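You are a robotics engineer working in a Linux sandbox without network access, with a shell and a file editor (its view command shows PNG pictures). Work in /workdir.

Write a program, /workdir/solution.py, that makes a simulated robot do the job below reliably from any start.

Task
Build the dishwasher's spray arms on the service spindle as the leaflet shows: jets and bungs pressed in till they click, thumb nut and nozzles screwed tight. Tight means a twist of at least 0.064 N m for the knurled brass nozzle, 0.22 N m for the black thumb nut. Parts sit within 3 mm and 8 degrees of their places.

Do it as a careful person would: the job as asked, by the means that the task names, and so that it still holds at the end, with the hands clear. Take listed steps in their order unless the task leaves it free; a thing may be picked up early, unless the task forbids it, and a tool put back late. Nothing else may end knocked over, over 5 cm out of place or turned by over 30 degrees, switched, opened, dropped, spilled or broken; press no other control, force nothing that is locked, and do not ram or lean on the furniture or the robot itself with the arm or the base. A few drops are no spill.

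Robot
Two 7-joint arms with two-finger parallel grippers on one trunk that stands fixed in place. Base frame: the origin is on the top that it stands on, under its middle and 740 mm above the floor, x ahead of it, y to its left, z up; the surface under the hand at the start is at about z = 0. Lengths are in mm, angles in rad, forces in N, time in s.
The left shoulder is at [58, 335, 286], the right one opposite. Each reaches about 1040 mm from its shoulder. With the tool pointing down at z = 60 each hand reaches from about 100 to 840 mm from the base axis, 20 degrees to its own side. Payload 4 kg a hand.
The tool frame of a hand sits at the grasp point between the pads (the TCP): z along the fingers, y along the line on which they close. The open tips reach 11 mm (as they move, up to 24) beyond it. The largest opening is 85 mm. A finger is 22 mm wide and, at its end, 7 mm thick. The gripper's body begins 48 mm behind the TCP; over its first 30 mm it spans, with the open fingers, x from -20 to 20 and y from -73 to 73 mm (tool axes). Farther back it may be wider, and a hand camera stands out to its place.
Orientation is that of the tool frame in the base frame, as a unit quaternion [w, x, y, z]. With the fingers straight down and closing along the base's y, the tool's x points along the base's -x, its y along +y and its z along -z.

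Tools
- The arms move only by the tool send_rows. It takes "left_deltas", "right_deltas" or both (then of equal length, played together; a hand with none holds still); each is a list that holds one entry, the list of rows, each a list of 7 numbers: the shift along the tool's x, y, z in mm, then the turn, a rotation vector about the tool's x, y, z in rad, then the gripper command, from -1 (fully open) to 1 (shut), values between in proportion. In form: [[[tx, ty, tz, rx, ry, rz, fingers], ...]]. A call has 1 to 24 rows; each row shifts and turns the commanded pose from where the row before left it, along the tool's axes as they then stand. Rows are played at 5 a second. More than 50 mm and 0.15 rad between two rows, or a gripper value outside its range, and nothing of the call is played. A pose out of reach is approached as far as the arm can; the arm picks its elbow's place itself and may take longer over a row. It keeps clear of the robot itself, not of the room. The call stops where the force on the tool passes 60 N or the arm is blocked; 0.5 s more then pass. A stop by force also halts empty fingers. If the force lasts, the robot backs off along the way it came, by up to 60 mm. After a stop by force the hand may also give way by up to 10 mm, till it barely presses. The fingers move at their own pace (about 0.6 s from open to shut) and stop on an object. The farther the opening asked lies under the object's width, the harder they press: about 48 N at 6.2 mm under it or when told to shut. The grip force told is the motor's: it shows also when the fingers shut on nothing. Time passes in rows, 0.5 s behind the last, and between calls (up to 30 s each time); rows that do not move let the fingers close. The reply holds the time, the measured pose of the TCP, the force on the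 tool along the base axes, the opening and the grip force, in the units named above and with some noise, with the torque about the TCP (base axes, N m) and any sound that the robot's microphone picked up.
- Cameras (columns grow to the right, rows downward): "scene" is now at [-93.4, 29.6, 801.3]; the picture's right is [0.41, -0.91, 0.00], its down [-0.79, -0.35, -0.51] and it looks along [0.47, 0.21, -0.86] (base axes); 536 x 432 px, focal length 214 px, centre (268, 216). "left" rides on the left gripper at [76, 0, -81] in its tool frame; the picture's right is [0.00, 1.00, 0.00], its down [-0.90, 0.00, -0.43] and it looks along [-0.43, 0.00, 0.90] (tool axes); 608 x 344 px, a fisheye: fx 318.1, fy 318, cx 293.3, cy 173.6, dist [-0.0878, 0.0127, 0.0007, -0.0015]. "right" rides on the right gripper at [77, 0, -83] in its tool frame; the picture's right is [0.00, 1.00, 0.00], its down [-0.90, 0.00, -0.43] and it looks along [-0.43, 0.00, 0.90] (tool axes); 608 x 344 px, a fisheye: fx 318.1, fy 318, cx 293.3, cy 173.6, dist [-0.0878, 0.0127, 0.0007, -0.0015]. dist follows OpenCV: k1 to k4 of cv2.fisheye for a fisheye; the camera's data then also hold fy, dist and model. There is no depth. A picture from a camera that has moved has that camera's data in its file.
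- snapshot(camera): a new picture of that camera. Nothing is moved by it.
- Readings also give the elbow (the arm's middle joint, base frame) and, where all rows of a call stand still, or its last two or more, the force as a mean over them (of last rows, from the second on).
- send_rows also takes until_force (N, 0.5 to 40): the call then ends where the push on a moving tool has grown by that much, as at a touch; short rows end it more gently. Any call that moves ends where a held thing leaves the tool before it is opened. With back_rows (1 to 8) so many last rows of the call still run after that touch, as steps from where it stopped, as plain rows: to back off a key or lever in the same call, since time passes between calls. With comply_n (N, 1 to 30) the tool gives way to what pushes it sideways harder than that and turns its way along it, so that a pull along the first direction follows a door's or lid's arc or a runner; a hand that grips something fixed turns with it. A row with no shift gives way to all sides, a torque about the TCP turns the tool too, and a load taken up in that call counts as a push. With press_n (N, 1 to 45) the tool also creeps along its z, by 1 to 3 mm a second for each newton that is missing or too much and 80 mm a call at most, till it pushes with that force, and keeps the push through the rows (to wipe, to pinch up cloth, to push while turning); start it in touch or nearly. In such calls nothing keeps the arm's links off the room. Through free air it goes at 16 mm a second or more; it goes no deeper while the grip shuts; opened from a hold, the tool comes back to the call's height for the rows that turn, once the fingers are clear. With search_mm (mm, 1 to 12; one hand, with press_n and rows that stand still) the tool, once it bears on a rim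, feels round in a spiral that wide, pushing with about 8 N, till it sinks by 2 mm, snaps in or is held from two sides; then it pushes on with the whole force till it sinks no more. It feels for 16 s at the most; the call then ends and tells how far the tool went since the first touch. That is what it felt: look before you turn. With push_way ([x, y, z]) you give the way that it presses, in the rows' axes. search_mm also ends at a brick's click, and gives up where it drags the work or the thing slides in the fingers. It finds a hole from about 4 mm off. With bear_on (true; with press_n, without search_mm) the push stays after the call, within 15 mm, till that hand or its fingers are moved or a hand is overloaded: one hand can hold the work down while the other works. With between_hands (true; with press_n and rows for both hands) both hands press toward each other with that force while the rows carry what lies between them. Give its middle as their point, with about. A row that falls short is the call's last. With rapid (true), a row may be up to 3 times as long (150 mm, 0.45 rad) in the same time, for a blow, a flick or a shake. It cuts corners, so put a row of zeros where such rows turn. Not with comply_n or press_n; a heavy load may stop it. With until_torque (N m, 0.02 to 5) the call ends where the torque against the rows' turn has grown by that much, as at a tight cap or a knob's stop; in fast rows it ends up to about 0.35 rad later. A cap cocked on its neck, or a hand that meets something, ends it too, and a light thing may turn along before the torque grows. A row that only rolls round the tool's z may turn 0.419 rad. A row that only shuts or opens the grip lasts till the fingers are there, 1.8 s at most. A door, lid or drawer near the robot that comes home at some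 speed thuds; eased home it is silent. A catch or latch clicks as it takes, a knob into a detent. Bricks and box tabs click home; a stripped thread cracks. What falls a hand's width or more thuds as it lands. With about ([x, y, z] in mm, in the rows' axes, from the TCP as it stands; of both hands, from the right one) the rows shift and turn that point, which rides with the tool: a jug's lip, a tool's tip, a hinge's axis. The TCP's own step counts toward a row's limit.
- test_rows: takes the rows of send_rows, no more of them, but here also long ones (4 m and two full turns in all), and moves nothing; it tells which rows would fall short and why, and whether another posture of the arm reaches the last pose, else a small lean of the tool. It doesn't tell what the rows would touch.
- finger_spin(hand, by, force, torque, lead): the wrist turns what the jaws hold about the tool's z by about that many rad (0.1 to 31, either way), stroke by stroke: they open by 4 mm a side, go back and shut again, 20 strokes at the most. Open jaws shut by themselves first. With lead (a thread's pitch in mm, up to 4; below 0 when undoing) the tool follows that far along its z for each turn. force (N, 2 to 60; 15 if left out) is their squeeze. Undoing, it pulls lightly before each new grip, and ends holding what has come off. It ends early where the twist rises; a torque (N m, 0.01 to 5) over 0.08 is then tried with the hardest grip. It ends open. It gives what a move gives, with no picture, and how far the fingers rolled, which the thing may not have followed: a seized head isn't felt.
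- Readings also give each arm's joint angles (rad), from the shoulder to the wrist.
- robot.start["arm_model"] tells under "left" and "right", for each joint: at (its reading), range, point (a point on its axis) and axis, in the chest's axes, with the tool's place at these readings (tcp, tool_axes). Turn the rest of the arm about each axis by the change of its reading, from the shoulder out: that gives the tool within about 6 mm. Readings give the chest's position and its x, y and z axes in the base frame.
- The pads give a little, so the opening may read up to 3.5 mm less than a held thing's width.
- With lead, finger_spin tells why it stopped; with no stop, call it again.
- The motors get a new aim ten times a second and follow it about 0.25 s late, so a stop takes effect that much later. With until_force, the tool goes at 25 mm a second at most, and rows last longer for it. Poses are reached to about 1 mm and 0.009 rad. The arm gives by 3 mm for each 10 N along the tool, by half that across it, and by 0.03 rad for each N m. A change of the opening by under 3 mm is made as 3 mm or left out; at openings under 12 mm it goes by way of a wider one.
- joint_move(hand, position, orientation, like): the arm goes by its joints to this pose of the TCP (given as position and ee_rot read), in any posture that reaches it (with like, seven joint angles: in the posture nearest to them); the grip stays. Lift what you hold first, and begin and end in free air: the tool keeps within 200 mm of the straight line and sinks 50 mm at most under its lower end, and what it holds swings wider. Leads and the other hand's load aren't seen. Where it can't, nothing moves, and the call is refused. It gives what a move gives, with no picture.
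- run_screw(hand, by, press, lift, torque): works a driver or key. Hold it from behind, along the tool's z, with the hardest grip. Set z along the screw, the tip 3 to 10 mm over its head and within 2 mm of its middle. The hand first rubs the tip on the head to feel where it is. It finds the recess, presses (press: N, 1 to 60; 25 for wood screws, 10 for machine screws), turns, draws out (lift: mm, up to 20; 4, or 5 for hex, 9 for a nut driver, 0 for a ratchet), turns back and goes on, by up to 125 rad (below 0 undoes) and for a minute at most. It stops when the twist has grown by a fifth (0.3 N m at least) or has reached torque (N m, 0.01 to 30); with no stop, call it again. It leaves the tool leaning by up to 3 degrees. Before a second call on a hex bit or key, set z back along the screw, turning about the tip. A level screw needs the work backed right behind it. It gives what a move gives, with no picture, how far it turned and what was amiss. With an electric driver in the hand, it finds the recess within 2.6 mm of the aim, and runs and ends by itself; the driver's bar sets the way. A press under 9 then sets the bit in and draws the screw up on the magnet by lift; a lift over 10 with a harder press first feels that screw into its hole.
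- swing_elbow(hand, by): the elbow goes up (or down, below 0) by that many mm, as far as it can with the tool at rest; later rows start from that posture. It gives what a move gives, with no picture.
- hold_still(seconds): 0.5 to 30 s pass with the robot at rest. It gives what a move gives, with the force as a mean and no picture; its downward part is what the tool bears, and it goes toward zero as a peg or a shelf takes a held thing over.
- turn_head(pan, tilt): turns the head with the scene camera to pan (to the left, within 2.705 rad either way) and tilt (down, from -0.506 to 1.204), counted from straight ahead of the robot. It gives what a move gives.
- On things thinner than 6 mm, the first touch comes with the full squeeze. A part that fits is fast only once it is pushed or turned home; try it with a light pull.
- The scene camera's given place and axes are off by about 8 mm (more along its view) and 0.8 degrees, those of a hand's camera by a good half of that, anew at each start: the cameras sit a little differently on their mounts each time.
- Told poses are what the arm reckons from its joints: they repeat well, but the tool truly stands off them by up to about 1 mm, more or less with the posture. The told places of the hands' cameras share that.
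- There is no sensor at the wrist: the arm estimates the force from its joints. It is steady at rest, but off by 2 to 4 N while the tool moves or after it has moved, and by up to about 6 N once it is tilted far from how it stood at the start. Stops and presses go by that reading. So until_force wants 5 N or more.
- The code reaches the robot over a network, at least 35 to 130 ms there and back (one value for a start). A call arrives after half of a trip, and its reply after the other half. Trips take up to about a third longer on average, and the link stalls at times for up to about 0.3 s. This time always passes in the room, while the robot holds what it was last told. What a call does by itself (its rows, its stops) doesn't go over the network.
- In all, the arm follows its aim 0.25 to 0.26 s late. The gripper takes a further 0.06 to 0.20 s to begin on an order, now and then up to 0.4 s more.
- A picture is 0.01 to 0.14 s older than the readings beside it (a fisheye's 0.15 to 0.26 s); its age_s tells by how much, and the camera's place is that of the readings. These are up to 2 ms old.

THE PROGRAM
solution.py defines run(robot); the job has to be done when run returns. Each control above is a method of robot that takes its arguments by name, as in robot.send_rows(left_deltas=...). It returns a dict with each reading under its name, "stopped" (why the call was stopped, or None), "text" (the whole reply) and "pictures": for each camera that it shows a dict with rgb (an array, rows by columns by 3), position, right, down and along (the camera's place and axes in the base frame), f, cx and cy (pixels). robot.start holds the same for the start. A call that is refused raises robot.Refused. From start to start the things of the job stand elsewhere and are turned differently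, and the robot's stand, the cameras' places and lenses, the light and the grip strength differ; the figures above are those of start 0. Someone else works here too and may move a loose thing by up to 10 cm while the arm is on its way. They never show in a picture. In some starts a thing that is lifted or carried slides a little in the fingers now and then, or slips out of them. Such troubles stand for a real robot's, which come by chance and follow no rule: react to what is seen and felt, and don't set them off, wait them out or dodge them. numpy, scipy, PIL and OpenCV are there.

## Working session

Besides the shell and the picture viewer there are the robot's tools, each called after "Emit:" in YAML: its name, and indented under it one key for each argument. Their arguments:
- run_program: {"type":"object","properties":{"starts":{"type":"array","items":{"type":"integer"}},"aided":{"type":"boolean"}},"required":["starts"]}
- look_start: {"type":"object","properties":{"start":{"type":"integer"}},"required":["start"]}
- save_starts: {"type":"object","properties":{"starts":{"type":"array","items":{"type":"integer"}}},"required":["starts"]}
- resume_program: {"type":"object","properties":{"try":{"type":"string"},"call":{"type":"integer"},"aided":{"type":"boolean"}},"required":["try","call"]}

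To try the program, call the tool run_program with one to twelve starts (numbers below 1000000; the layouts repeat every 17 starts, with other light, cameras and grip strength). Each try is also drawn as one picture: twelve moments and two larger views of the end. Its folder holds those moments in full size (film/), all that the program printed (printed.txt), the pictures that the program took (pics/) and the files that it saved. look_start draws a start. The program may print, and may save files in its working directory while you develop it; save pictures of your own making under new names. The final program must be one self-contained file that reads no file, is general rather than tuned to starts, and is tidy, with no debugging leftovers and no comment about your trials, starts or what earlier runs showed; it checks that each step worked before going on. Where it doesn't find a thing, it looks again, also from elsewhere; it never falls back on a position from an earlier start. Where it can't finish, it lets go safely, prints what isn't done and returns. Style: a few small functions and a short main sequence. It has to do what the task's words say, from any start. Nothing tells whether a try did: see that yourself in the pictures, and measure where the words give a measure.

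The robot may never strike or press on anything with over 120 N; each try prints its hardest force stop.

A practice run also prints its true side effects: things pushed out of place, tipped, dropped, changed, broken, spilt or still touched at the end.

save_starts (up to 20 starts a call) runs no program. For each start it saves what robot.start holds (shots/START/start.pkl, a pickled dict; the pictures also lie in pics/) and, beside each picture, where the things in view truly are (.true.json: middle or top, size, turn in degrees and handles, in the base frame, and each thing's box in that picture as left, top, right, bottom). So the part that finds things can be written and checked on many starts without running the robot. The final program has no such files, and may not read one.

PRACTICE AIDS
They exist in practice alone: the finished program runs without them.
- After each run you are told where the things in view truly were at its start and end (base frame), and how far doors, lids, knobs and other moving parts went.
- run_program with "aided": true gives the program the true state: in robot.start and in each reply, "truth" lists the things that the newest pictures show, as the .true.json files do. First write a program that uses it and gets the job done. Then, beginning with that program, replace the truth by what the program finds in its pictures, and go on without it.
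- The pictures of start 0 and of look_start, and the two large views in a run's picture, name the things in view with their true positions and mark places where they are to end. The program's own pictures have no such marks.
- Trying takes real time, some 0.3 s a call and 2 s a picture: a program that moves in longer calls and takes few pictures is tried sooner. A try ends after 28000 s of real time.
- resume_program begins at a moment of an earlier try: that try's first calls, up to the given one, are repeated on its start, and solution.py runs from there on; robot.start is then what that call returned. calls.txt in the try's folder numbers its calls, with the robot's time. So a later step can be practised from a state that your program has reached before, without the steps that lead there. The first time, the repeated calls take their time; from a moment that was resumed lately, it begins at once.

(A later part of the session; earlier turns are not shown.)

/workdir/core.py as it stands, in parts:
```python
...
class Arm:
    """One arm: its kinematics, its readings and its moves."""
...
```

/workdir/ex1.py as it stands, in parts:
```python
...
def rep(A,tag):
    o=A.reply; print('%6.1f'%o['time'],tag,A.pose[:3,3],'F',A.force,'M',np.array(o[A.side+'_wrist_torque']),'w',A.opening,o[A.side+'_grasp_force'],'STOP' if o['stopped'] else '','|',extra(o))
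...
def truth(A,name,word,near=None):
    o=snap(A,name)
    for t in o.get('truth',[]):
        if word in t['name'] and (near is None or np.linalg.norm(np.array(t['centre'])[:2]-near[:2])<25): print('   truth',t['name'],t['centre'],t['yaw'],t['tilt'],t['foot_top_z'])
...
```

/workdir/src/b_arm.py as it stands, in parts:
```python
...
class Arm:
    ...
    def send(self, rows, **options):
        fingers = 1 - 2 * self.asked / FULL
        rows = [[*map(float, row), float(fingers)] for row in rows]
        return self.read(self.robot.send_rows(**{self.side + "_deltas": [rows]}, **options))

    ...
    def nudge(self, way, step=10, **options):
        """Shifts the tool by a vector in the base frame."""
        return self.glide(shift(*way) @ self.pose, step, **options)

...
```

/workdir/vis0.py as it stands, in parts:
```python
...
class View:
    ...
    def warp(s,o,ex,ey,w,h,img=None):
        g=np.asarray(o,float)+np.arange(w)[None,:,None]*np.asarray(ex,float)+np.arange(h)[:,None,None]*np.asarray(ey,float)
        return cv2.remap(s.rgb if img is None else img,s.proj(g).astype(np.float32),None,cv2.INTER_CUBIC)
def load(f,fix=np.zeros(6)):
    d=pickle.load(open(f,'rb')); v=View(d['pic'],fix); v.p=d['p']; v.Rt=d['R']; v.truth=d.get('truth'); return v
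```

Emit:
run_program:
  starts: [0,1,2,3,4,5]
  aided: true

```text
start 0: the program crashed; ended at 23 s after 12 calls; force stops 0; side effects: none; picture: runs/019_start0/film.png
truly, at the start (base frame, mm): bearing ring middle [505.0, -30.0, 5.0], turned 156.0 degrees; grey wash arm middle [245.0, 311.0, 11.0], turned -92.0 degrees; spacer sleeve middle [319.0, 129.0, 15.0], turned 95.0 degrees; steel rinse arm middle [293.0, 27.0, 7.0], turned -21.0 degrees; blue jet middle [306.0, 262.0, 8.0], turned 116.0 degrees; blue jet middle [325.0, 358.0, 8.0], turned 77.0 degrees; blue jet middle [249.0, 657.0, 8.0], turned -9.0 degrees; blue jet middle [515.0, 487.0, 8.0], turned -127.0 degrees; blue jet middle [445.0, 602.0, 8.0], turned 141.0 degrees; blue jet middle [444.0, 381.0, 16.0], turned -174.0 degrees; red bung middle [473.0, 541.0, 11.0], turned -35.0 degrees; red bung middle [156.0, 381.0, 11.0], turned 125.0 degrees; knurled brass nozzle middle [304.0, 189.0, 10.0], turned 9.0 degrees; knurled brass nozzle middle [406.0, 280.0, 18.0], turned -176.0 degrees; black thumb nut middle [182.0, 153.0, 9.0], turned -86.0 degrees; short divider middle [335.0, -168.0, 36.0], turned 0.0 degrees
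truly, at the end (base frame, mm): bearing ring middle [505.0, -30.0, 5.0], turned 156.0 degrees; grey wash arm middle [245.0, 311.0, 11.0], turned -92.0 degrees; spacer sleeve middle [319.0, 129.0, 15.0], turned 95.0 degrees; steel rinse arm middle [293.0, 27.0, 7.0], turned -21.0 degrees; blue jet middle [306.0, 262.0, 8.0], turned 116.0 degrees; blue jet middle [325.0, 358.0, 8.0], turned 77.0 degrees; blue jet middle [249.0, 657.0, 8.0], turned -9.0 degrees; blue jet middle [515.0, 487.0, 8.0], turned -127.0 degrees; blue jet middle [445.0, 602.0, 8.0], turned 141.0 degrees; blue jet middle [444.0, 381.0, 16.0], turned -174.0 degrees; red bung middle [473.0, 541.0, 11.0], turned -35.0 degrees; red bung middle [156.0, 381.0, 11.0], turned 125.0 degrees; knurled brass nozzle middle [304.0, 189.0, 10.0], turned 9.0 degrees; knurled brass nozzle middle [406.0, 280.0, 18.0], turned -176.0 degrees; black thumb nut middle [182.0, 153.0, 9.0], turned -86.0 degrees; short divider middle [335.0, -168.0, 36.0], turned 0.0 degrees
Traceback (most recent call last):
  File "solution.py", line 10, in run
    print(t%1000,t1-t,t2-t1,time.time()-t2,o['time'])
                                           ~^^^^^^^^
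KeyError: 'time'

start 1: the program crashed; ended at 22 s after 12 calls; force stops 0; side effects: none; picture: runs/019_start1/film.png
truly, at the start (base frame, mm): bearing ring middle [395.0, -112.0, 5.0], turned -52.0 degrees; grey wash arm middle [210.0, 134.0, 11.0], turned -86.0 degrees; spacer sleeve middle [279.0, 108.0, 15.0], turned 171.0 degrees; steel rinse arm middle [311.0, -192.0, 7.0], turned 90.0 degrees; blue jet middle [302.0, 234.0, 8.0], turned 123.0 degrees; blue jet middle [273.0, 544.0, 8.0], turned 40.0 degrees; blue jet middle [418.0, 278.0, 16.0], turned -94.0 degrees; blue jet middle [295.0, 331.0, 8.0], turned -122.0 degrees; blue jet middle [441.0, 207.0, 16.0], turned 14.0 degrees; blue jet middle [425.0, 99.0, 16.0], turned 98.0 degrees; red bung middle [384.0, 547.0, 11.0], turned -129.0 degrees; red bung middle [190.0, 375.0, 11.0], turned 110.0 degrees; knurled brass nozzle middle [422.0, -26.0, 9.0], turned 105.0 degrees; knurled brass nozzle middle [386.0, -223.0, 10.0], turned 164.0 degrees; black thumb nut middle [317.0, -42.0, 9.0], turned 148.0 degrees; spray arm leaflet middle [632.0, 286.0, 133.0], turned -82.0 degrees
truly, at the end (base frame, mm): bearing ring middle [395.0, -112.0, 5.0], turned -52.0 degrees; grey wash arm middle [210.0, 134.0, 11.0], turned -86.0 degrees; spacer sleeve middle [279.0, 108.0, 15.0], turned 171.0 degrees; steel rinse arm middle [311.0, -192.0, 7.0], turned 90.0 degrees; blue jet middle [302.0, 234.0, 8.0], turned 123.0 degrees; blue jet middle [273.0, 544.0, 8.0], turned 40.0 degrees; blue jet middle [418.0, 278.0, 16.0], turned -94.0 degrees; blue jet middle [295.0, 331.0, 8.0], turned -122.0 degrees; blue jet middle [441.0, 207.0, 16.0], turned 14.0 degrees; blue jet middle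 [425.0, 99.0, 16.0], turned 98.0 degrees; red bung middle [384.0, 547.0, 11.0], turned -129.0 degrees; red bung middle [190.0, 375.0, 11.0], turned 110.0 degrees; knurled brass nozzle middle [422.0, -26.0, 9.0], turned 105.0 degrees; knurled brass nozzle middle [386.0, -223.0, 10.0], turned 164.0 degrees; black thumb nut middle [317.0, -42.0, 9.0], turned 148.0 degrees; spray arm leaflet middle [632.0, 286.0, 133.0], turned -82.0 degrees
Traceback (most recent call last):
  File "solution.py", line 10, in run
    print(t%1000,t1-t,t2-t1,time.time()-t2,o['time'])
                                           ~^^^^^^^^
KeyError: 'time'

start 2: the program crashed; ended at 23 s after 12 calls; force stops 0; side effects: none; picture: runs/019_start2/film.png
truly, at the start (base frame, mm): bearing ring middle [512.0, -237.0, 5.0], turned 132.0 degrees; grey wash arm middle [198.0, 127.0, 11.0], turned -127.0 degrees; spacer sleeve middle [117.0, -223.0, 15.0], turned 91.0 degrees; steel rinse arm middle [329.0, -236.0, 7.0], turned 57.0 degrees; blue jet middle [405.0, 156.0, 16.0], turned 179.0 degrees; blue jet middle [350.0, 247.0, 8.0], turned -7.0 degrees; blue jet middle [489.0, 320.0, 8.0], turned -126.0 degrees; blue jet middle [283.0, 417.0, 8.0], turned 119.0 degrees; blue jet middle [422.0, 109.0, 16.0], turned 30.0 degrees; blue jet middle [520.0, 277.0, 8.0], turned 174.0 degrees; red bung middle [179.0, 382.0, 11.0], turned -91.0 degrees; red bung middle [200.0, 325.0, 11.0], turned -154.0 degrees; knurled brass nozzle middle [298.0, -80.0, 10.0], turned 161.0 degrees; knurled brass nozzle middle [522.0, 180.0, 10.0], turned 109.0 degrees; black thumb nut middle [238.0, -59.0, 9.0], turned -175.0 degrees; spray arm leaflet middle [656.0, 60.0, 133.0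], turned -92.0 degrees
truly, at the end (base frame, mm): bearing ring middle [512.0, -237.0, 5.0], turned 132.0 degrees; grey wash arm middle [198.0, 127.0, 11.0], turned -127.0 degrees; spacer sleeve middle [117.0, -223.0, 15.0], turned 91.0 degrees; steel rinse arm middle [329.0, -236.0, 7.0], turned 57.0 degrees; blue jet middle [405.0, 156.0, 16.0], turned 179.0 degrees; blue jet middle [350.0, 247.0, 8.0], turned -7.0 degrees; blue jet middle [489.0, 320.0, 8.0], turned -126.0 degrees; blue jet middle [283.0, 417.0, 8.0], turned 119.0 degrees; blue jet middle [422.0, 109.0, 16.0], turned 30.0 degrees; blue jet middle [520.0, 277.0, 8.0], turned 174.0 degrees; red bung middle [179.0, 382.0, 11.0], turned -91.0 degrees; red bung middle [200.0, 325.0, 11.0], turned -154.0 degrees; knurled brass nozzle middle [298.0, -80.0, 10.0], turned 161.0 degrees; knurled brass nozzle middle [522.0, 180.0, 10.0], turned 109.0 degrees; black thumb nut middle [238.0, -59.0, 9.0], turned -175.0 degrees; spray arm leaflet middle [656.0, 60.0, 133.0], turned -92.0 degrees
Traceback (most recent call last):
  File "solution.py", line 10, in run
    print(t%1000,t1-t,t2-t1,time.time()-t2,o['time'])
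                                           ~^^^^^^^^
KeyError: 'time'

start 3: the program crashed; ended at 22 s after 12 calls; force stops 0; side effects: none; picture: runs/019_start3/film.png
truly, at the start (base frame, mm): bearing ring middle [253.0, -77.0, 5.0], turned 86.0 degrees; grey wash arm middle [170.0, 116.0, 11.0], turned -60.0 degrees; spacer sleeve middle [361.0, -279.0, 15.0], turned -112.0 degrees; steel rinse arm middle [472.0, -316.0, 7.0], turned 97.0 degrees; blue jet middle [465.0, 385.0, 8.0], turned 125.0 degrees; blue jet middle [474.0, 303.0, 8.0], turned -59.0 degrees; blue jet middle [515.0, 150.0, 8.0], turned -138.0 degrees; blue jet middle [233.0, 303.0, 8.0], turned 123.0 degrees; blue jet middle [425.0, 14.0, 16.0], turned 69.0 degrees; blue jet middle [497.0, 197.0, 8.0], turned -4.0 degrees; red bung middle [157.0, 351.0, 11.0], turned -125.0 degrees; red bung middle [356.0, 425.0, 11.0], turned 132.0 degrees; knurled brass nozzle middle [242.0, -196.0, 10.0], turned 41.0 degrees; knurled brass nozzle middle [403.0, -173.0, 9.0], turned 178.0 degrees; black thumb nut middle [206.0, -290.0, 9.0], turned 156.0 degrees; spray arm leaflet middle [627.0, 181.0, 133.0], turned -89.0 degrees
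truly, at the end (base frame, mm): bearing ring middle [253.0, -77.0, 5.0], turned 86.0 degrees; grey wash arm middle [170.0, 116.0, 11.0], turned -60.0 degrees; spacer sleeve middle [361.0, -279.0, 15.0], turned -112.0 degrees; steel rinse arm middle [472.0, -316.0, 7.0], turned 97.0 degrees; blue jet middle [465.0, 385.0, 8.0], turned 125.0 degrees; blue jet middle [474.0, 303.0, 8.0], turned -59.0 degrees; blue jet middle [515.0, 150.0, 8.0], turned -138.0 degrees; blue jet middle [233.0, 303.0, 8.0], turned 123.0 degrees; blue jet middle [425.0, 14.0, 16.0], turned 69.0 degrees; blue jet middle [497.0, 197.0, 8.0], turned -4.0 degrees; red bung middle [157.0, 351.0, 11.0], turned -125.0 degrees; red bung middle [356.0, 425.0, 11.0], turned 132.0 degrees; knurled brass nozzle middle [242.0, -196.0, 10.0], turned 41.0 degrees; knurled brass nozzle middle [403.0, -173.0, 9.0], turned 178.0 degrees; black thumb nut middle [206.0, -290.0, 9.0], turned 156.0 degrees; spray arm leaflet middle [627.0, 181.0, 133.0], turned -89.0 degrees
Traceback (most recent call last):
  File "solution.py", line 10, in run
    print(t%1000,t1-t,t2-t1,time.time()-t2,o['time'])
                                           ~^^^^^^^^
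KeyError: 'time'

start 4: the program crashed; ended at 23 s after 12 calls; force stops 0; side effects: none; picture: runs/019_start4/film.png
truly, at the start (base frame, mm): bearing ring middle [135.0, 34.0, 5.0], turned 47.0 degrees; grey wash arm middle [150.0, 137.0, 11.0], turned 7.0 degrees; spacer sleeve middle [482.0, -356.0, 15.0], turned 115.0 degrees; steel rinse arm middle [221.0, -163.0, 7.0], turned -83.0 degrees; blue jet middle [362.0, 226.0, 16.0], turned 127.0 degrees; blue jet middle [371.0, 119.0, 16.0], turned 81.0 degrees; blue jet middle [308.0, 440.0, 8.0], turned -71.0 degrees; blue jet middle [239.0, 218.0, 8.0], turned -103.0 degrees; blue jet middle [164.0, 251.0, 8.0], turned -78.0 degrees; blue jet middle [264.0, 59.0, 8.0], turned 76.0 degrees; red bung middle [355.0, 382.0, 11.0], turned 147.0 degrees; red bung middle [225.0, 375.0, 10.0], turned -105.0 degrees; knurled brass nozzle middle [518.0, 158.0, 10.0], turned 178.0 degrees; knurled brass nozzle middle [313.0, -34.0, 10.0], turned -137.0 degrees; black thumb nut middle [156.0, -91.0, 9.0], turned 170.0 degrees; spray arm leaflet middle [653.0, 56.0, 133.0], turned -91.0 degrees
truly, at the end (base frame, mm): bearing ring middle [135.0, 34.0, 5.0], turned 47.0 degrees; grey wash arm middle [150.0, 137.0, 11.0], turned 7.0 degrees; spacer sleeve middle [482.0, -356.0, 15.0], turned 115.0 degrees; steel rinse arm middle [221.0, -163.0, 7.0], turned -83.0 degrees; blue jet middle [362.0, 226.0, 16.0], turned 127.0 degrees; blue jet middle [371.0, 119.0, 16.0], turned 81.0 degrees; blue jet middle [308.0, 440.0, 8.0], turned -71.0 degrees; blue jet middle [239.0, 218.0, 8.0], turned -103.0 degrees; blue jet middle [164.0, 251.0, 8.0], turned -78.0 degrees; blue jet middle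 [264.0, 59.0, 8.0], turned 76.0 degrees; red bung middle [355.0, 382.0, 11.0], turned 147.0 degrees; red bung middle [225.0, 375.0, 10.0], turned -105.0 degrees; knurled brass nozzle middle [518.0, 158.0, 10.0], turned 178.0 degrees; knurled brass nozzle middle [313.0, -34.0, 10.0], turned -137.0 degrees; black thumb nut middle [156.0, -91.0, 9.0], turned 170.0 degrees; spray arm leaflet middle [653.0, 56.0, 133.0], turned -91.0 degrees
Traceback (most recent call last):
  File "solution.py", line 10, in run
    print(t%1000,t1-t,t2-t1,time.time()-t2,o['time'])
                                           ~^^^^^^^^
KeyError: 'time'

start 5: the program crashed; ended at 22 s after 12 calls; force stops 0; side effects: none; picture: runs/019_start5/film.png
truly, at the start (base frame, mm): bearing ring middle [199.0, -173.0, 5.0], turned -158.0 degrees; grey wash arm middle [148.0, 63.0, 11.0], turned 96.0 degrees; spacer sleeve middle [236.0, 67.0, 15.0], turned -51.0 degrees; steel rinse arm middle [382.0, -291.0, 7.0], turned 108.0 degrees; blue jet middle [510.0, 277.0, 8.0], turned -61.0 degrees; blue jet middle [323.0, 154.0, 8.0], turned -101.0 degrees; blue jet middle [300.0, -38.0, 8.0], turned -48.0 degrees; blue jet middle [172.0, 271.0, 8.0], turned 151.0 degrees; blue jet middle [259.0, 249.0, 8.0], turned 93.0 degrees; blue jet middle [326.0, 222.0, 8.0], turned 50.0 degrees; red bung middle [493.0, 342.0, 11.0], turned -35.0 degrees; red bung middle [253.0, 422.0, 11.0], turned 88.0 degrees; knurled brass nozzle middle [484.0, -214.0, 10.0], turned -146.0 degrees; knurled brass nozzle middle [332.0, -134.0, 10.0], turned -52.0 degrees; black thumb nut middle [205.0, -256.0, 9.0], turned -137.0 degrees; short divider middle [335.0, -418.0, 36.0], turned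 0.0 degrees
truly, at the end (base frame, mm): bearing ring middle [199.0, -173.0, 5.0], turned -158.0 degrees; grey wash arm middle [148.0, 63.0, 11.0], turned 96.0 degrees; spacer sleeve middle [236.0, 67.0, 15.0], turned -51.0 degrees; steel rinse arm middle [382.0, -291.0, 7.0], turned 108.0 degrees; blue jet middle [510.0, 277.0, 8.0], turned -61.0 degrees; blue jet middle [323.0, 154.0, 8.0], turned -101.0 degrees; blue jet middle [300.0, -38.0, 8.0], turned -48.0 degrees; blue jet middle [172.0, 271.0, 8.0], turned 151.0 degrees; blue jet middle [259.0, 249.0, 8.0], turned 93.0 degrees; blue jet middle [326.0, 222.0, 8.0], turned 50.0 degrees; red bung middle [493.0, 342.0, 11.0], turned -35.0 degrees; red bung middle [253.0, 422.0, 11.0], turned 88.0 degrees; knurled brass nozzle middle [484.0, -214.0, 10.0], turned -146.0 degrees; knurled brass nozzle middle [332.0, -134.0, 10.0], turned -52.0 degrees; black thumb nut middle [205.0, -256.0, 9.0], turned -137.0 degrees; short divider middle [335.0, -418.0, 36.0], turned 0.0 degrees
Traceback (most recent call last):
  File "solution.py", line 10, in run
    print(t%1000,t1-t,t2-t1,time.time()-t2,o['time'])
                                           ~^^^^^^^^
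KeyError: 'time'
```

```bash
cd /workdir; for s in 0 1 2 3 4 5; do echo $s; stat -c '%y %n' runs/019_start$s/* runs/019_start$s/pics/*.png | cut -c12-21,36- | sort | tr '\n' ';' | sed 's/runs.019_start..//g'; echo; done
```

```text
0
00:00:00.0 calls.txt;00:00:00.0 film.png;00:00:00.0 pics/000_left.png;00:00:00.0 pics/000_right.png;00:00:00.0 pics/000_scene.png;00:00:00.0 pics/009_left.png;00:00:00.0 pics/010_left.png;00:00:00.0 pics/011_left.png;00:00:00.0 pics/012_left.png;00:00:00.0 pics/013_left.png;00:00:00.0 pics/014_scene.png;00:00:00.0 pics/015_scene.png;00:00:00.0 pics/016_scene.png;14:00:47.9 solution.py;14:01:06.5 pics;14:01:06.5 printed.txt;14:01:10.9 film;
1
00:00:00.0 calls.txt;00:00:00.0 film.png;00:00:00.0 pics/000_left.png;00:00:00.0 pics/000_right.png;00:00:00.0 pics/000_scene.png;00:00:00.0 pics/009_left.png;00:00:00.0 pics/010_left.png;00:00:00.0 pics/011_left.png;00:00:00.0 pics/012_left.png;00:00:00.0 pics/013_left.png;00:00:00.0 pics/014_scene.png;00:00:00.0 pics/015_scene.png;00:00:00.0 pics/016_scene.png;14:00:47.8 solution.py;14:01:05.4 pics;14:01:05.4 printed.txt;14:01:10.2 film;
2
00:00:00.0 calls.txt;00:00:00.0 film.png;00:00:00.0 pics/000_left.png;00:00:00.0 pics/000_right.png;00:00:00.0 pics/000_scene.png;00:00:00.0 pics/009_left.png;00:00:00.0 pics/010_left.png;00:00:00.0 pics/011_left.png;00:00:00.0 pics/012_left.png;00:00:00.0 pics/013_left.png;00:00:00.0 pics/014_scene.png;00:00:00.0 pics/015_scene.png;00:00:00.0 pics/016_scene.png;14:00:47.6 solution.py;14:01:06.0 pics;14:01:06.0 printed.txt;14:01:10.5 film;
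3
00:00:00.0 calls.txt;00:00:00.0 film.png;00:00:00.0 pics/000_left.png;00:00:00.0 pics/000_right.png;00:00:00.0 pics/000_scene.png;00:00:00.0 pics/009_left.png;00:00:00.0 pics/010_left.png;00:00:00.0 pics/011_left.png;00:00:00.0 pics/012_left.png;00:00:00.0 pics/013_left.png;00:00:00.0 pics/014_scene.png;00:00:00.0 pics/015_scene.png;00:00:00.0 pics/016_scene.png;14:00:47.6 solution.py;14:01:04.9 pics;14:01:05.0 printed.txt;14:01:09.5 film;
4
00:00:00.0 calls.txt;00:00:00.0 film.png;00:00:00.0 pics/000_left.png;00:00:00.0 pics/000_right.png;00:00:00.0 pics/000_scene.png;00:00:00.0 pics/009_left.png;00:00:00.0 pics/010_left.png;00:00:00.0 pics/011_left.png;00:00:00.0 pics/012_left.png;00:00:00.0 pics/013_left.png;00:00:00.0 pics/014_scene.png;00:00:00.0 pics/015_scene.png;00:00:00.0 pics/016_scene.png;14:01:01.1 solution.py;14:01:18.0 pics;14:01:18.0 printed.txt;14:01:22.5 film;
5
00:00:00.0 calls.txt;00:00:00.0 film.png;00:00:00.0 pics/000_left.png;00:00:00.0 pics/000_right.png;00:00:00.0 pics/000_scene.png;00:00:00.0 pics/009_left.png;00:00:00.0 pics/010_left.png;00:00:00.0 pics/011_left.png;00:00:00.0 pics/012_left.png;00:00:00.0 pics/013_left.png;00:00:00.0 pics/014_scene.png;00:00:00.0 pics/015_scene.png;00:00:00.0 pics/016_scene.png;14:00:59.9 solution.py;14:01:16.8 pics;14:01:16.8 printed.txt;14:01:21.4 film;
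```

```bash
cd /workdir; cat > solution.py <<'E'
import sys,time; sys.path.insert(0,'/workdir')
from ex1 import *
N=np.array([390,283])
def run(robot):
    R=Arm(robot,'left'); R.asked=0
    R.nudge([2.2,2.0,0]); rep(R,'off')
    R.nudge([0,0,-9],2,until_force=6); rep(R,'touch'); truth(R,'a','jet',N)
    way=(R.pose[:3,:3].T@[0,0,-1]).tolist()
    R.send(np.zeros((3,6)),press_n=40,search_mm=5,push_way=way); rep(R,'search'); truth(R,'b','jet',N)
    R.send(np.zeros((3,6))); rep(R,'after')
    R.send(np.zeros((10,6)),press_n=40,push_way=way); rep(R,'press'); truth(R,'b','jet',N)
    R.send(np.zeros((3,6))); rep(R,'after')
E
```

```text
(no output)
```

Emit:
resume_program:
  try: "runs/010_start1"
  call: 66
  aided: true

```text
start 1: the program ran to its end; ended at 115 s after 9 calls; force stops 0; side effects: wa arm is still touched; wa jet0 is still touched; picture: runs/020_start1/film.png
truly, at the start (base frame, mm): bearing ring middle [395.0, -112.0, 5.0], turned -52.0 degrees; grey wash arm middle [210.0, 134.0, 11.0], turned -86.0 degrees; spacer sleeve middle [279.0, 108.0, 15.0], turned 171.0 degrees; steel rinse arm middle [311.0, -192.0, 7.0], turned 90.0 degrees; blue jet middle [302.0, 234.0, 8.0], turned 123.0 degrees; blue jet middle [273.0, 544.0, 8.0], turned 40.0 degrees; blue jet middle [418.0, 278.0, 16.0], turned -94.0 degrees; blue jet middle [295.0, 331.0, 8.0], turned -122.0 degrees; blue jet middle [441.0, 207.0, 16.0], turned 14.0 degrees; blue jet middle [425.0, 99.0, 16.0], turned 98.0 degrees; red bung middle [384.0, 547.0, 11.0], turned -129.0 degrees; red bung middle [190.0, 375.0, 11.0], turned 110.0 degrees; knurled brass nozzle middle [422.0, -26.0, 9.0], turned 105.0 degrees; knurled brass nozzle middle [386.0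, -223.0, 10.0], turned 164.0 degrees; black thumb nut middle [317.0, -42.0, 9.0], turned 148.0 degrees; spray arm leaflet middle [632.0, 286.0, 133.0], turned -82.0 degrees
truly, at the end (base frame, mm): grey wash arm middle [391.0, 171.0, 48.0], turned -90.0 degrees; spacer sleeve middle [279.0, 108.0, 15.0], turned 171.0 degrees; steel rinse arm middle [311.0, -192.0, 7.0], turned 90.0 degrees; blue jet middle [390.0, 284.0, 63.0], turned -119.0 degrees; blue jet middle [273.0, 544.0, 8.0], turned 40.0 degrees; blue jet middle [418.0, 278.0, 16.0], turned -94.0 degrees; blue jet middle [295.0, 331.0, 8.0], turned -122.0 degrees; blue jet middle [441.0, 207.0, 16.0], turned 14.0 degrees; blue jet middle [425.0, 99.0, 16.0], turned 98.0 degrees; red bung middle [384.0, 547.0, 11.0], turned -129.0 degrees; red bung middle [190.0, 375.0, 11.0], turned 110.0 degrees; knurled brass nozzle middle [422.0, -26.0, 9.0], turned 105.0 degrees; knurled brass nozzle middle [386.0, -223.0, 10.0], turned 164.0 degrees; black thumb nut middle [317.0, -42.0, 9.0], turned 148.0 degrees; spray arm leaflet middle [632.0, 286.0, 133.0], turned -82.0 degrees; small blue beaker rack middle [312.0, -620.0, 57.0], turned -90.0 degrees
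 104.5 off [382.6 267.5  88.1] F [ 0.3 -0.8 -0.3] M [-0.28  0.13  0.14] w 15.9 46.3  | 
 106.1 touch [382.9 267.5  83.8] F [-0.1 -0.8  0.1] M [-0.37  0.15  0.08] w 15.9 46.0 STOP | stopped in row 5 (left hand): FORCE
   truth blue jet [393.0, 284.0, 70.0] -120.0 0 [59.0, 82.0]
 110.3 search [380.5 265.9  75.9] F [0.2 0.5 2.4] M [-0.4   0.34 -0.12] w 15.9 45.5 STOP | the left tool went since the first touch: [-2.3, -1.4, -7.7] | stopped in row 3 (left hand): it sank and bears again, or is held from two sides; the commanded pose is now the measured one
   truth blue jet [390.0, 284.0, 64.0] -119.0 1 [52.0, 75.0]
 111.6 after [380.4 265.9  75.9] F [0.1 1.1 2.4] M [-0.39  0.33 -0.1 ] w 15.9 45.5  | 
 114.2 press [380.4 265.7  75.2] F [-5.5 -3.9 38.5] M [-0.68  0.22 -0.02] w 15.9 46.0  | 
   truth blue jet [390.0, 284.0, 63.0] -119.0 2 [51.0, 75.0]
 115.4 after [380.4 265.7  75.1] F [-5.1 -4.5 38.3] M [-0.48  0.3   0.18] w 15.9 45.6  |
```

Emit:
save_starts:
  starts: [17,18,19,20,21,22,23,24,25,26,27,28,29,30,31,32,33]

```text
shots/17: start.pkl, pics/000_scene.true.json, pics/000_right.true.json, pics/000_left.true.json
shots/18: start.pkl, pics/000_scene.true.json, pics/000_right.true.json, pics/000_left.true.json
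shots/19: start.pkl, pics/000_scene.true.json, pics/000_right.true.json, pics/000_left.true.json
shots/20: start.pkl, pics/000_scene.true.json, pics/000_right.true.json, pics/000_left.true.json
shots/21: start.pkl, pics/000_scene.true.json, pics/000_right.true.json, pics/000_left.true.json
shots/22: start.pkl, pics/000_scene.true.json, pics/000_right.true.json, pics/000_left.true.json
shots/23: start.pkl, pics/000_scene.true.json, pics/000_right.true.json, pics/000_left.true.json
shots/24: start.pkl, pics/000_scene.true.json, pics/000_right.true.json, pics/000_left.true.json
shots/25: start.pkl, pics/000_scene.true.json, pics/000_right.true.json, pics/000_left.true.json
shots/26: start.pkl, pics/000_scene.true.json, pics/000_right.true.json, pics/000_left.true.json
shots/27: start.pkl, pics/000_scene.true.json, pics/000_right.true.json, pics/000_left.true.json
shots/28: start.pkl, pics/000_scene.true.json, pics/000_right.true.json, pics/000_left.true.json
shots/29: start.pkl, pics/000_scene.true.json, pics/000_right.true.json, pics/000_left.true.json
shots/30: start.pkl, pics/000_scene.true.json, pics/000_right.true.json, pics/000_left.true.json
shots/31: start.pkl, pics/000_scene.true.json, pics/000_right.true.json, pics/000_left.true.json
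shots/32: start.pkl, pics/000_scene.true.json, pics/000_right.true.json, pics/000_left.true.json
shots/33: start.pkl, pics/000_scene.true.json, pics/000_right.true.json, pics/000_left.true.json
```

```bash
cd /workdir
cat mont.py; python mont.py tmp/m.png 4 0.75 0 $(for s in 17 18 19 20 21 22 23 24 25 26 27 28 29 30 31 32; do echo shots/$s/pics/000_left.png; done) 
```

```text
import sys,cv2,pickle,numpy as np
def load(f):
    if f.endswith('.pkl'): return pickle.load(open(f,'rb'))['pic']['rgb'][:,:,::-1].copy()
    return cv2.imread(f)
out,cols,scale,rot=sys.argv[1],int(sys.argv[2]),float(sys.argv[3]),int(sys.argv[4])
ims=[]
for f in sys.argv[5:]:
    im=load(f)
    if rot: im=im[::-1,::-1].copy()
    im=cv2.resize(im,None,fx=scale,fy=scale,interpolation=cv2.INTER_CUBIC if scale>1 else cv2.INTER_AREA)
    cv2.putText(im,f.split('/')[-1][:-4],(3,14),0,.5,(0,255,255),1)
    ims.append(im)
h=max(i.shape[0] for i in ims); w=max(i.shape[1] for i in ims)
ims=[cv2.copyMakeBorder(i,0,h-i.shape[0],0,w-i.shape[1],0) for i in ims]
while len(ims)%cols: ims.append(ims[0]*0)
cv2.imwrite(out,np.vstack([np.hstack(ims[i:i+cols]) for i in range(0,len(ims),cols)]))
```

View /workdir/tmp/m.png

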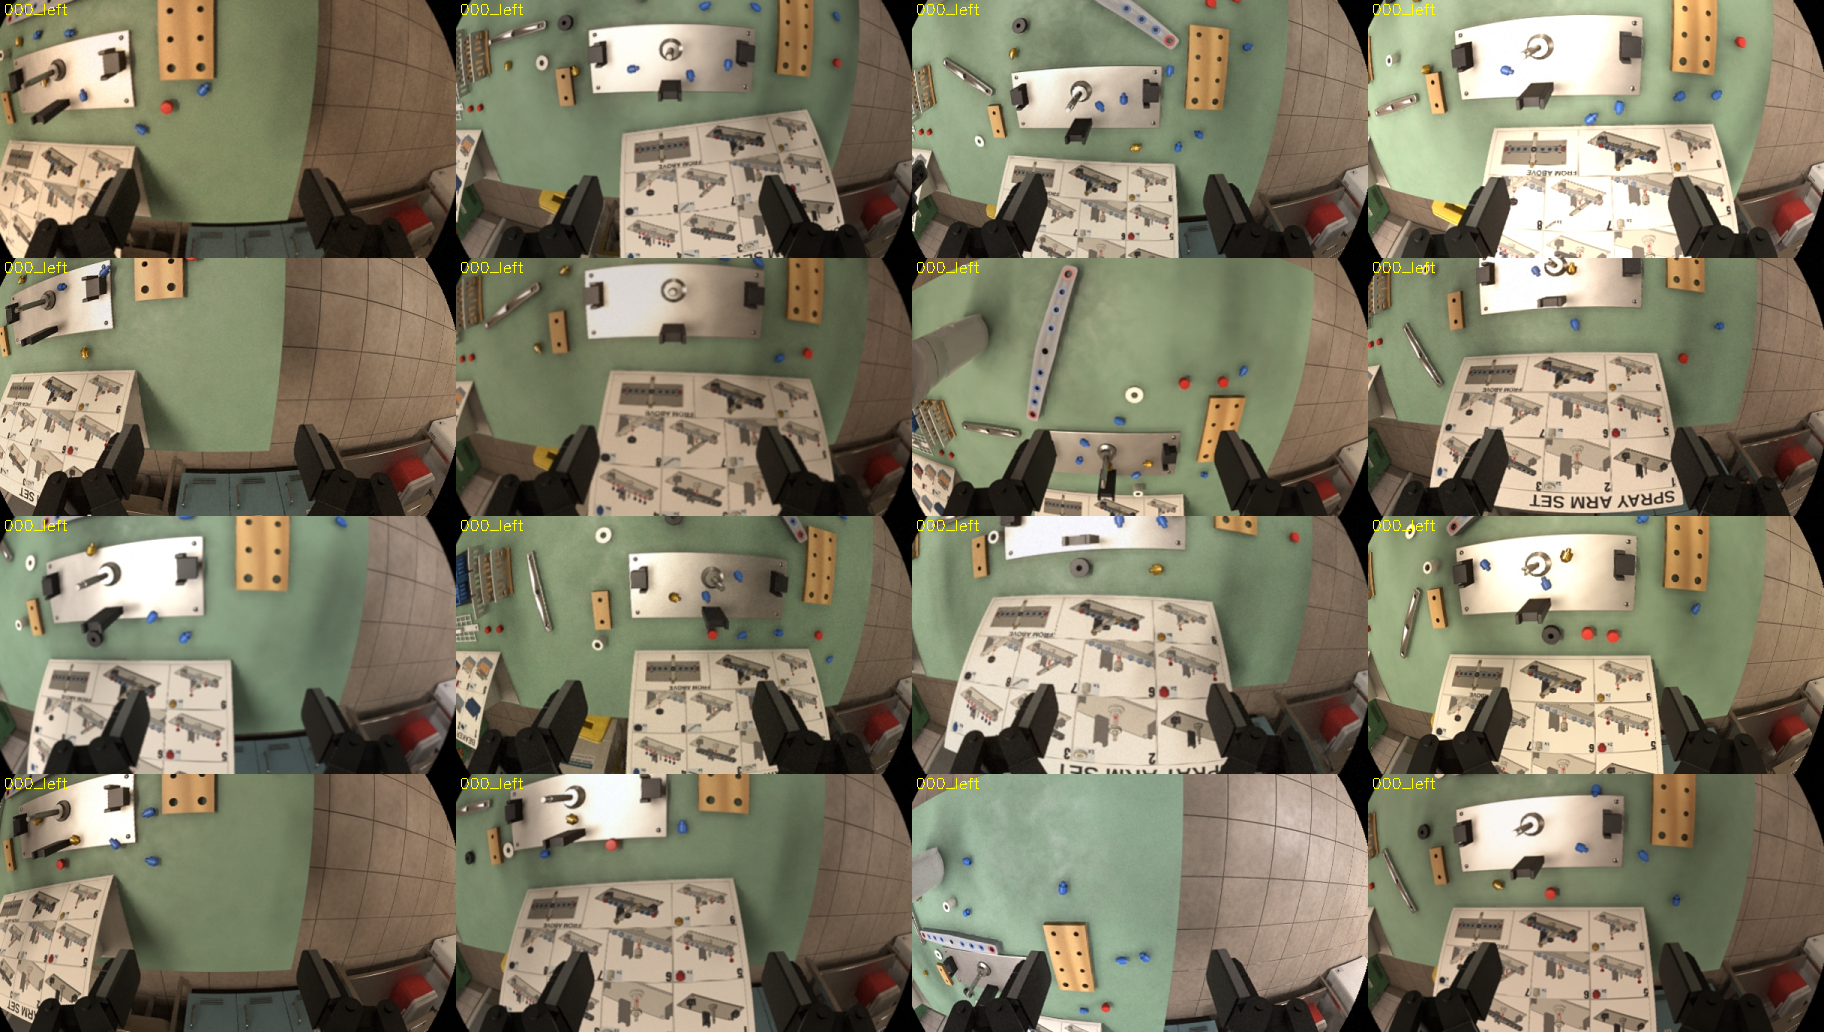

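```bash
cd /workdir; python - <<'E'
import pickle,numpy as np
np.set_printoptions(precision=1,suppress=True,linewidth=200)
for s in list(range(0,19)):
    d=pickle.load(open(f'shots/{s}/start.pkl','rb'))
    print(s,np.array(d['left_position']),np.array(d['right_position']),d['head pan, tilt'],np.array(d['left_joint angles']),np.array(d['right_joint angles']),d['chest position'],np.array(d['arm_model']['left']['point'][0]))
print({k:(v if k!='rgb' else v.shape) for k,v in d['pictures']['left'].items()})
E
cat meas.py | head -30; ls runs/004_start1 runs/006_start1 runs/007_start1
```

```text
0 [361.8 557.4 384.7] [373.   47.1 270.1] [0.417, 1.033] [-0.4  0.1  0.3  1.5 -0.1  1.5 -2.4] [ 0.9  0.5  0.   1.4 -0.   1.3  2.3] [0.0, -0.0, 285.7] [  60.   330.  -128.3]
1 [468.1 275.5 321.2] [ 438.3 -141.3  352. ] [0.333, 1.084] [-0.7  0.5 -1.3  1.5  0.5  1.5  2.5] [ 0.1  0.3 -0.6  1.4  0.2  1.5  2.5] [-0.0, -0.0, 285.9] [  60.   330.  -128.3]
2 [412.3 203.6 377.4] [363.4 -96.7 343.1] [-0.086, 1.176] [-0.2  0.2 -0.7  1.5  0.1  1.5  2.7] [ 0.4  0.2 -0.4  1.5  0.1  1.4  2.4] [-0.2, -0.0, 285.8] [  60.   330.  -128.3]
3 [430.9 161.6 304.7] [ 410.1 -207.3  347.7] [0.065, 1.201] [-0.1  0.3 -0.7  1.6  0.2  1.3  2.5] [-0.6  0.4 -1.3  1.5  0.4  1.5  2.4] [-0.0, -0.0, 285.7] [  60.   330.  -128.3]
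4 [424.3 423.9 364.2] [375.6  -8.8 323.6] [0.112, 1.159] [ 0.1  0.2  0.5  1.5 -0.1  1.5 -2.8] [ 0.8  0.3  0.   1.4 -0.   1.4  2.4] [0.1, 0.1, 285.8] [  60.   330.  -128.3]
5 [440.3 132.3 333.2] [ 430.8 -331.3  303.7] [0.012, 1.077] [-0.   0.4 -0.8  1.4  0.3  1.4  2.4] [ 2.1 -0.7  1.4  1.7  0.7  1.5  2.4] [0.1, -0.0, 285.9] [  60.   330.  -128.3]
6 [ 62.4 676.1 355.5] [375.1  21.2 332.6] [0.88, 0.972] [-1.5  0.1  0.1  1.6 -0.   1.4 -1.6] [ 0.9  0.4  0.1  1.3 -0.   1.5  2.3] [-0.2, -0.1, 285.8] [  60.   330.  -128.3]
7 [359.1 111.5 368. ] [ 478.5 -259.   298.8] [0.03, 1.115] [ 0.3  0.2 -0.4  1.5  0.1  1.5  2.5] [-0.6  0.5 -1.2  1.5  0.5  1.4  2.5] [-0.1, -0.1, 285.8] [  60.   330.  -128.3]
8 [362.1 101.8 370.4] [ 462.8 -285.1  348.2] [-0.044, 1.077] [ 0.3  0.2 -0.4  1.5  0.1  1.5  2.4] [-0.7  0.6 -1.5  1.4  0.6  1.6  2.4] [-0.1, 0.0, 285.6] [  60.   330.  -128.3]
9 [399.7 483.2 397. ] [370.5  67.1 381.7] [0.787, 0.887] [ 0.   0.1  0.6  1.4 -0.1  1.6 -2.6] [ 0.9  0.5 -0.   1.   0.   1.7  2.2] [0.2, 0.0, 285.8] [  60.   330.  -128.3]
10 [458.4  26.8 379.8] [ 352.4 -295.   365. ] [-0.044, 1.098] [ 0.7  0.5  0.   1.  -0.   1.7  2.5] [ 1.9 -0.6  1.1  1.7  0.5  1.6  2.3] [0.0, -0.1, 286.0] [  60.   330.  -128.3]
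11 [409.6 208.9 343.7] [ 409.4 -209.6  355.3] [0.176, 1.196] [-0.6  0.5 -1.5  1.6  0.5  1.5  2.3] [-0.6  0.4 -1.3  1.5  0.3  1.5  2.4] [0.0, 0.2, 285.9] [  60.   330.  -128.3]
12 [471.8 269.  336.5] [ 445.3 -115.7  307.5] [0.19, 1.199] [-0.6  0.5 -1.3  1.4  0.5  1.5  2.5] [ 0.1  0.4 -0.7  1.4  0.2  1.4  2.4] [0.0, -0.1, 285.9] [  60.   330.  -128.3]
13 [430.5 162.  323.9] [ 357.2 -119.2  383.8] [0.136, 1.148] [ 0.   0.3 -0.5  1.5  0.1  1.4  2.6] [ 0.3  0.1 -0.4  1.5  0.1  1.5  2.5] [-0.2, 0.0, 285.7] [  60.   330.  -128.3]
14 [ 64.5 801.3 291.4] [372.4  52.5 329.1] [0.569, 1.044] [-1.4  0.4  0.3  1.4 -0.1  1.3 -1.5] [ 0.9  0.4  0.1  1.2 -0.   1.5  2.3] [-0.2, 0.2, 286.0] [  60.   330.  -128.3]
15 [403.6 478.  328.8] [373.2  46.7 269.6] [0.436, 1.077] [ 0.3  0.2  0.9  1.6 -0.2  1.4 -2.5] [ 0.9  0.5  0.   1.4 -0.   1.3  2.3] [0.1, -0.0, 285.6] [  60.   330.  -128.3]
16 [439.7 320.5 331.3] [371.6 -59.4 340.4] [0.281, 1.072] [-0.9  0.6 -1.5  1.6  0.6  1.6  2.5] [ 0.6  0.3 -0.2  1.5  0.1  1.4  2.4] [-0.1, 0.1, 285.9] [  60.   330.  -128.3]
17 [418.1 625.6 289.1] [376.5   3.2 385.8] [0.361, 1.084] [-0.5  0.4  0.3  1.4 -0.1  1.3 -2.4] [ 0.8  0.4  0.   1.2 -0.   1.6  2.3] [-0.1, -0.0, 285.7] [  60.   330.  -128.3]
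18 [421.5 183.4 372.7] [ 355.3 -124.4  384.9] [0.188, 1.068] [-0.1  0.2 -0.6  1.4  0.1  1.5  2.6] [ 0.2  0.1 -0.4  1.5  0.1  1.5  2.5] [0.1, -0.1, 285.8] [  60.   330.  -128.3]
{'position': array([345. , 183.3, 455.1]), 'right': array([-0.,  1.,  0.]), 'down': array([0.9, 0. , 0.4]), 'along': array([ 0.4,  0. , -0.9]), 'f': 318.1, 'cx': 293.3, 'cy': 173.6, 'fy': 318.0, 'dist': array([-0.1,  0. ,  0. , -0. ]), 'model': 'fisheye', 'age_s': 0.262, 'rgb': (344, 608, 3)}
from vis0 import *
fix=np.load('tmp/fix1L.npy')
def plane(f,o,ex,ey,w,h,s,step=10,gamma=.6,fx=None):
    v=load(f,fix if fx is None else fx); ex=np.array(ex,float); ey=np.array(ey,float); o=np.array(o,float)
    im=v.warp(o,ex/s,ey/s,int(w*s),int(h*s))[:,:,::-1]
    im=(255*(im/255.)**gamma).astype(np.uint8).copy(); ov=im.copy()
    a0=o@ex; b0=o@ey
    for a in np.arange(np.ceil(a0/step)*step,a0+w,step):
        x=int(round((a-a0)*s)); cv2.line(ov,(x,0),(x,im.shape[0]),(0,255,255),1)
    for b in np.arange(np.ceil(b0/step)*step,b0+h,step):
        y=int(round((b-b0)*s)); cv2.line(ov,(0,y),(im.shape[1],y),(0,255,255),1)
    im=cv2.addWeighted(im,.8,ov,.2,0)
    for a in np.arange(np.ceil(a0/step/2)*step*2,a0+w,step*2): cv2.putText(im,'%d'%abs(a),(int((a-a0)*s)-10,10),0,.35,(0,0,255),1)
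    for b in np.arange(np.ceil(b0/step/2)*step*2,b0+h,step*2): cv2.putText(im,'%d'%abs(b),(0,int((b-b0)*s)+4),0,.35,(0,0,255),1)
    return im
if __name__=='__main__':
    A=plane('runs/004_start1/a1.pkl',[310,10,8],[0,1,0],[1,0,0],380,180,4)
    B=plane('runs/003_start1/l11.pkl',[390,260,130],[0,-1,0],[0,0,-1],120,140,4)
    C=plane('runs/005_start1/c9.pkl',[330,192,130],[1,0,0],[0,0,-1],140,140,4)
    D=plane('runs/004_start1/a3.pkl',[330,192,130],[1,0,0],[0,0,-1],120,140,4)
    cv2.imwrite('tmp/a.png',np.vstack([A,np.hstack([B,C,D])]))
runs/004_start1:
a0.pkl
a1.pkl
a10.pkl
a11.pkl
a2.pkl
a3.pkl
a4.pkl
a5.pkl
a6.pkl
a7.pkl
a8.pkl
a9.pkl
b0.pkl
b1.pkl
b2.pkl
b3.pkl
b4.pkl
b5.pkl
b6.pkl
calls.txt
film
film.png
pics
printed.txt
solution.py

runs/006_start1:
blk.pkl
blk2.pkl
blk3.pkl
bung.pkl
calls.txt
film
film.png
j.pkl
j2.pkl
n.pkl
nut.pkl
pics
printed.txt
rin.pkl
rin2.pkl
ring.pkl
slv.pkl
solution.py
wash.pkl

runs/007_start1:
calls.txt
film
film.png
pics
printed.txt
ring_done.pkl
ring_hover.pkl
solution.py
wash_done.pkl
wash_hover.pkl
```

```bash
cd /workdir; python - <<'E'
from meas import *
c,s=np.cos(np.radians(-86)),np.sin(np.radians(-86)); ex=np.array([c,s,0]); ey=np.array([s,-c,0])
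def pl(f,C,ex,ey,w,h,sc):
    v=load(f,fix); o=np.array(C)-ex*w/2-ey*h/2
    im=v.warp(o,ex/sc,ey/sc,int(w*sc),int(h*sc))[:,:,::-1].copy(); ov=im.copy()
    for a in range(-200,201,10):
        x=int((a+w/2)*sc); cv2.line(ov,(x,0),(x,999),(0,255,255),1); y=int((a+h/2)*sc); cv2.line(ov,(0,y),(9999,y),(0,255,255),1)
        if a%20==0: cv2.putText(im,str(a),(x-8,10),0,.35,(0,0,255),1)
    return cv2.addWeighted(im,.82,ov,.18,0)
A=pl('runs/006_start1/wash.pkl',[210,134,22],ex,ey,340,60,5)
X=np.array([1.,0,0]);Y=np.array([0,1.,0])
B=pl('runs/006_start1/rin.pkl',[311,-192,14],Y,X,340,60,5)
C=pl('runs/007_start1/wash_done.pkl',[390,169.5,59],Y,X,340,60,5)
D=pl('runs/006_start1/blk.pkl',[341,424.5,14],X,-Y,340,110,5)
E=pl('runs/006_start1/blk2.pkl',[455.5,-56,14],X,-Y,340,60,5)
cv2.imwrite('tmp/a.png',np.vstack([A,B,C,D,E]))
E
```

```text
(no output)
```

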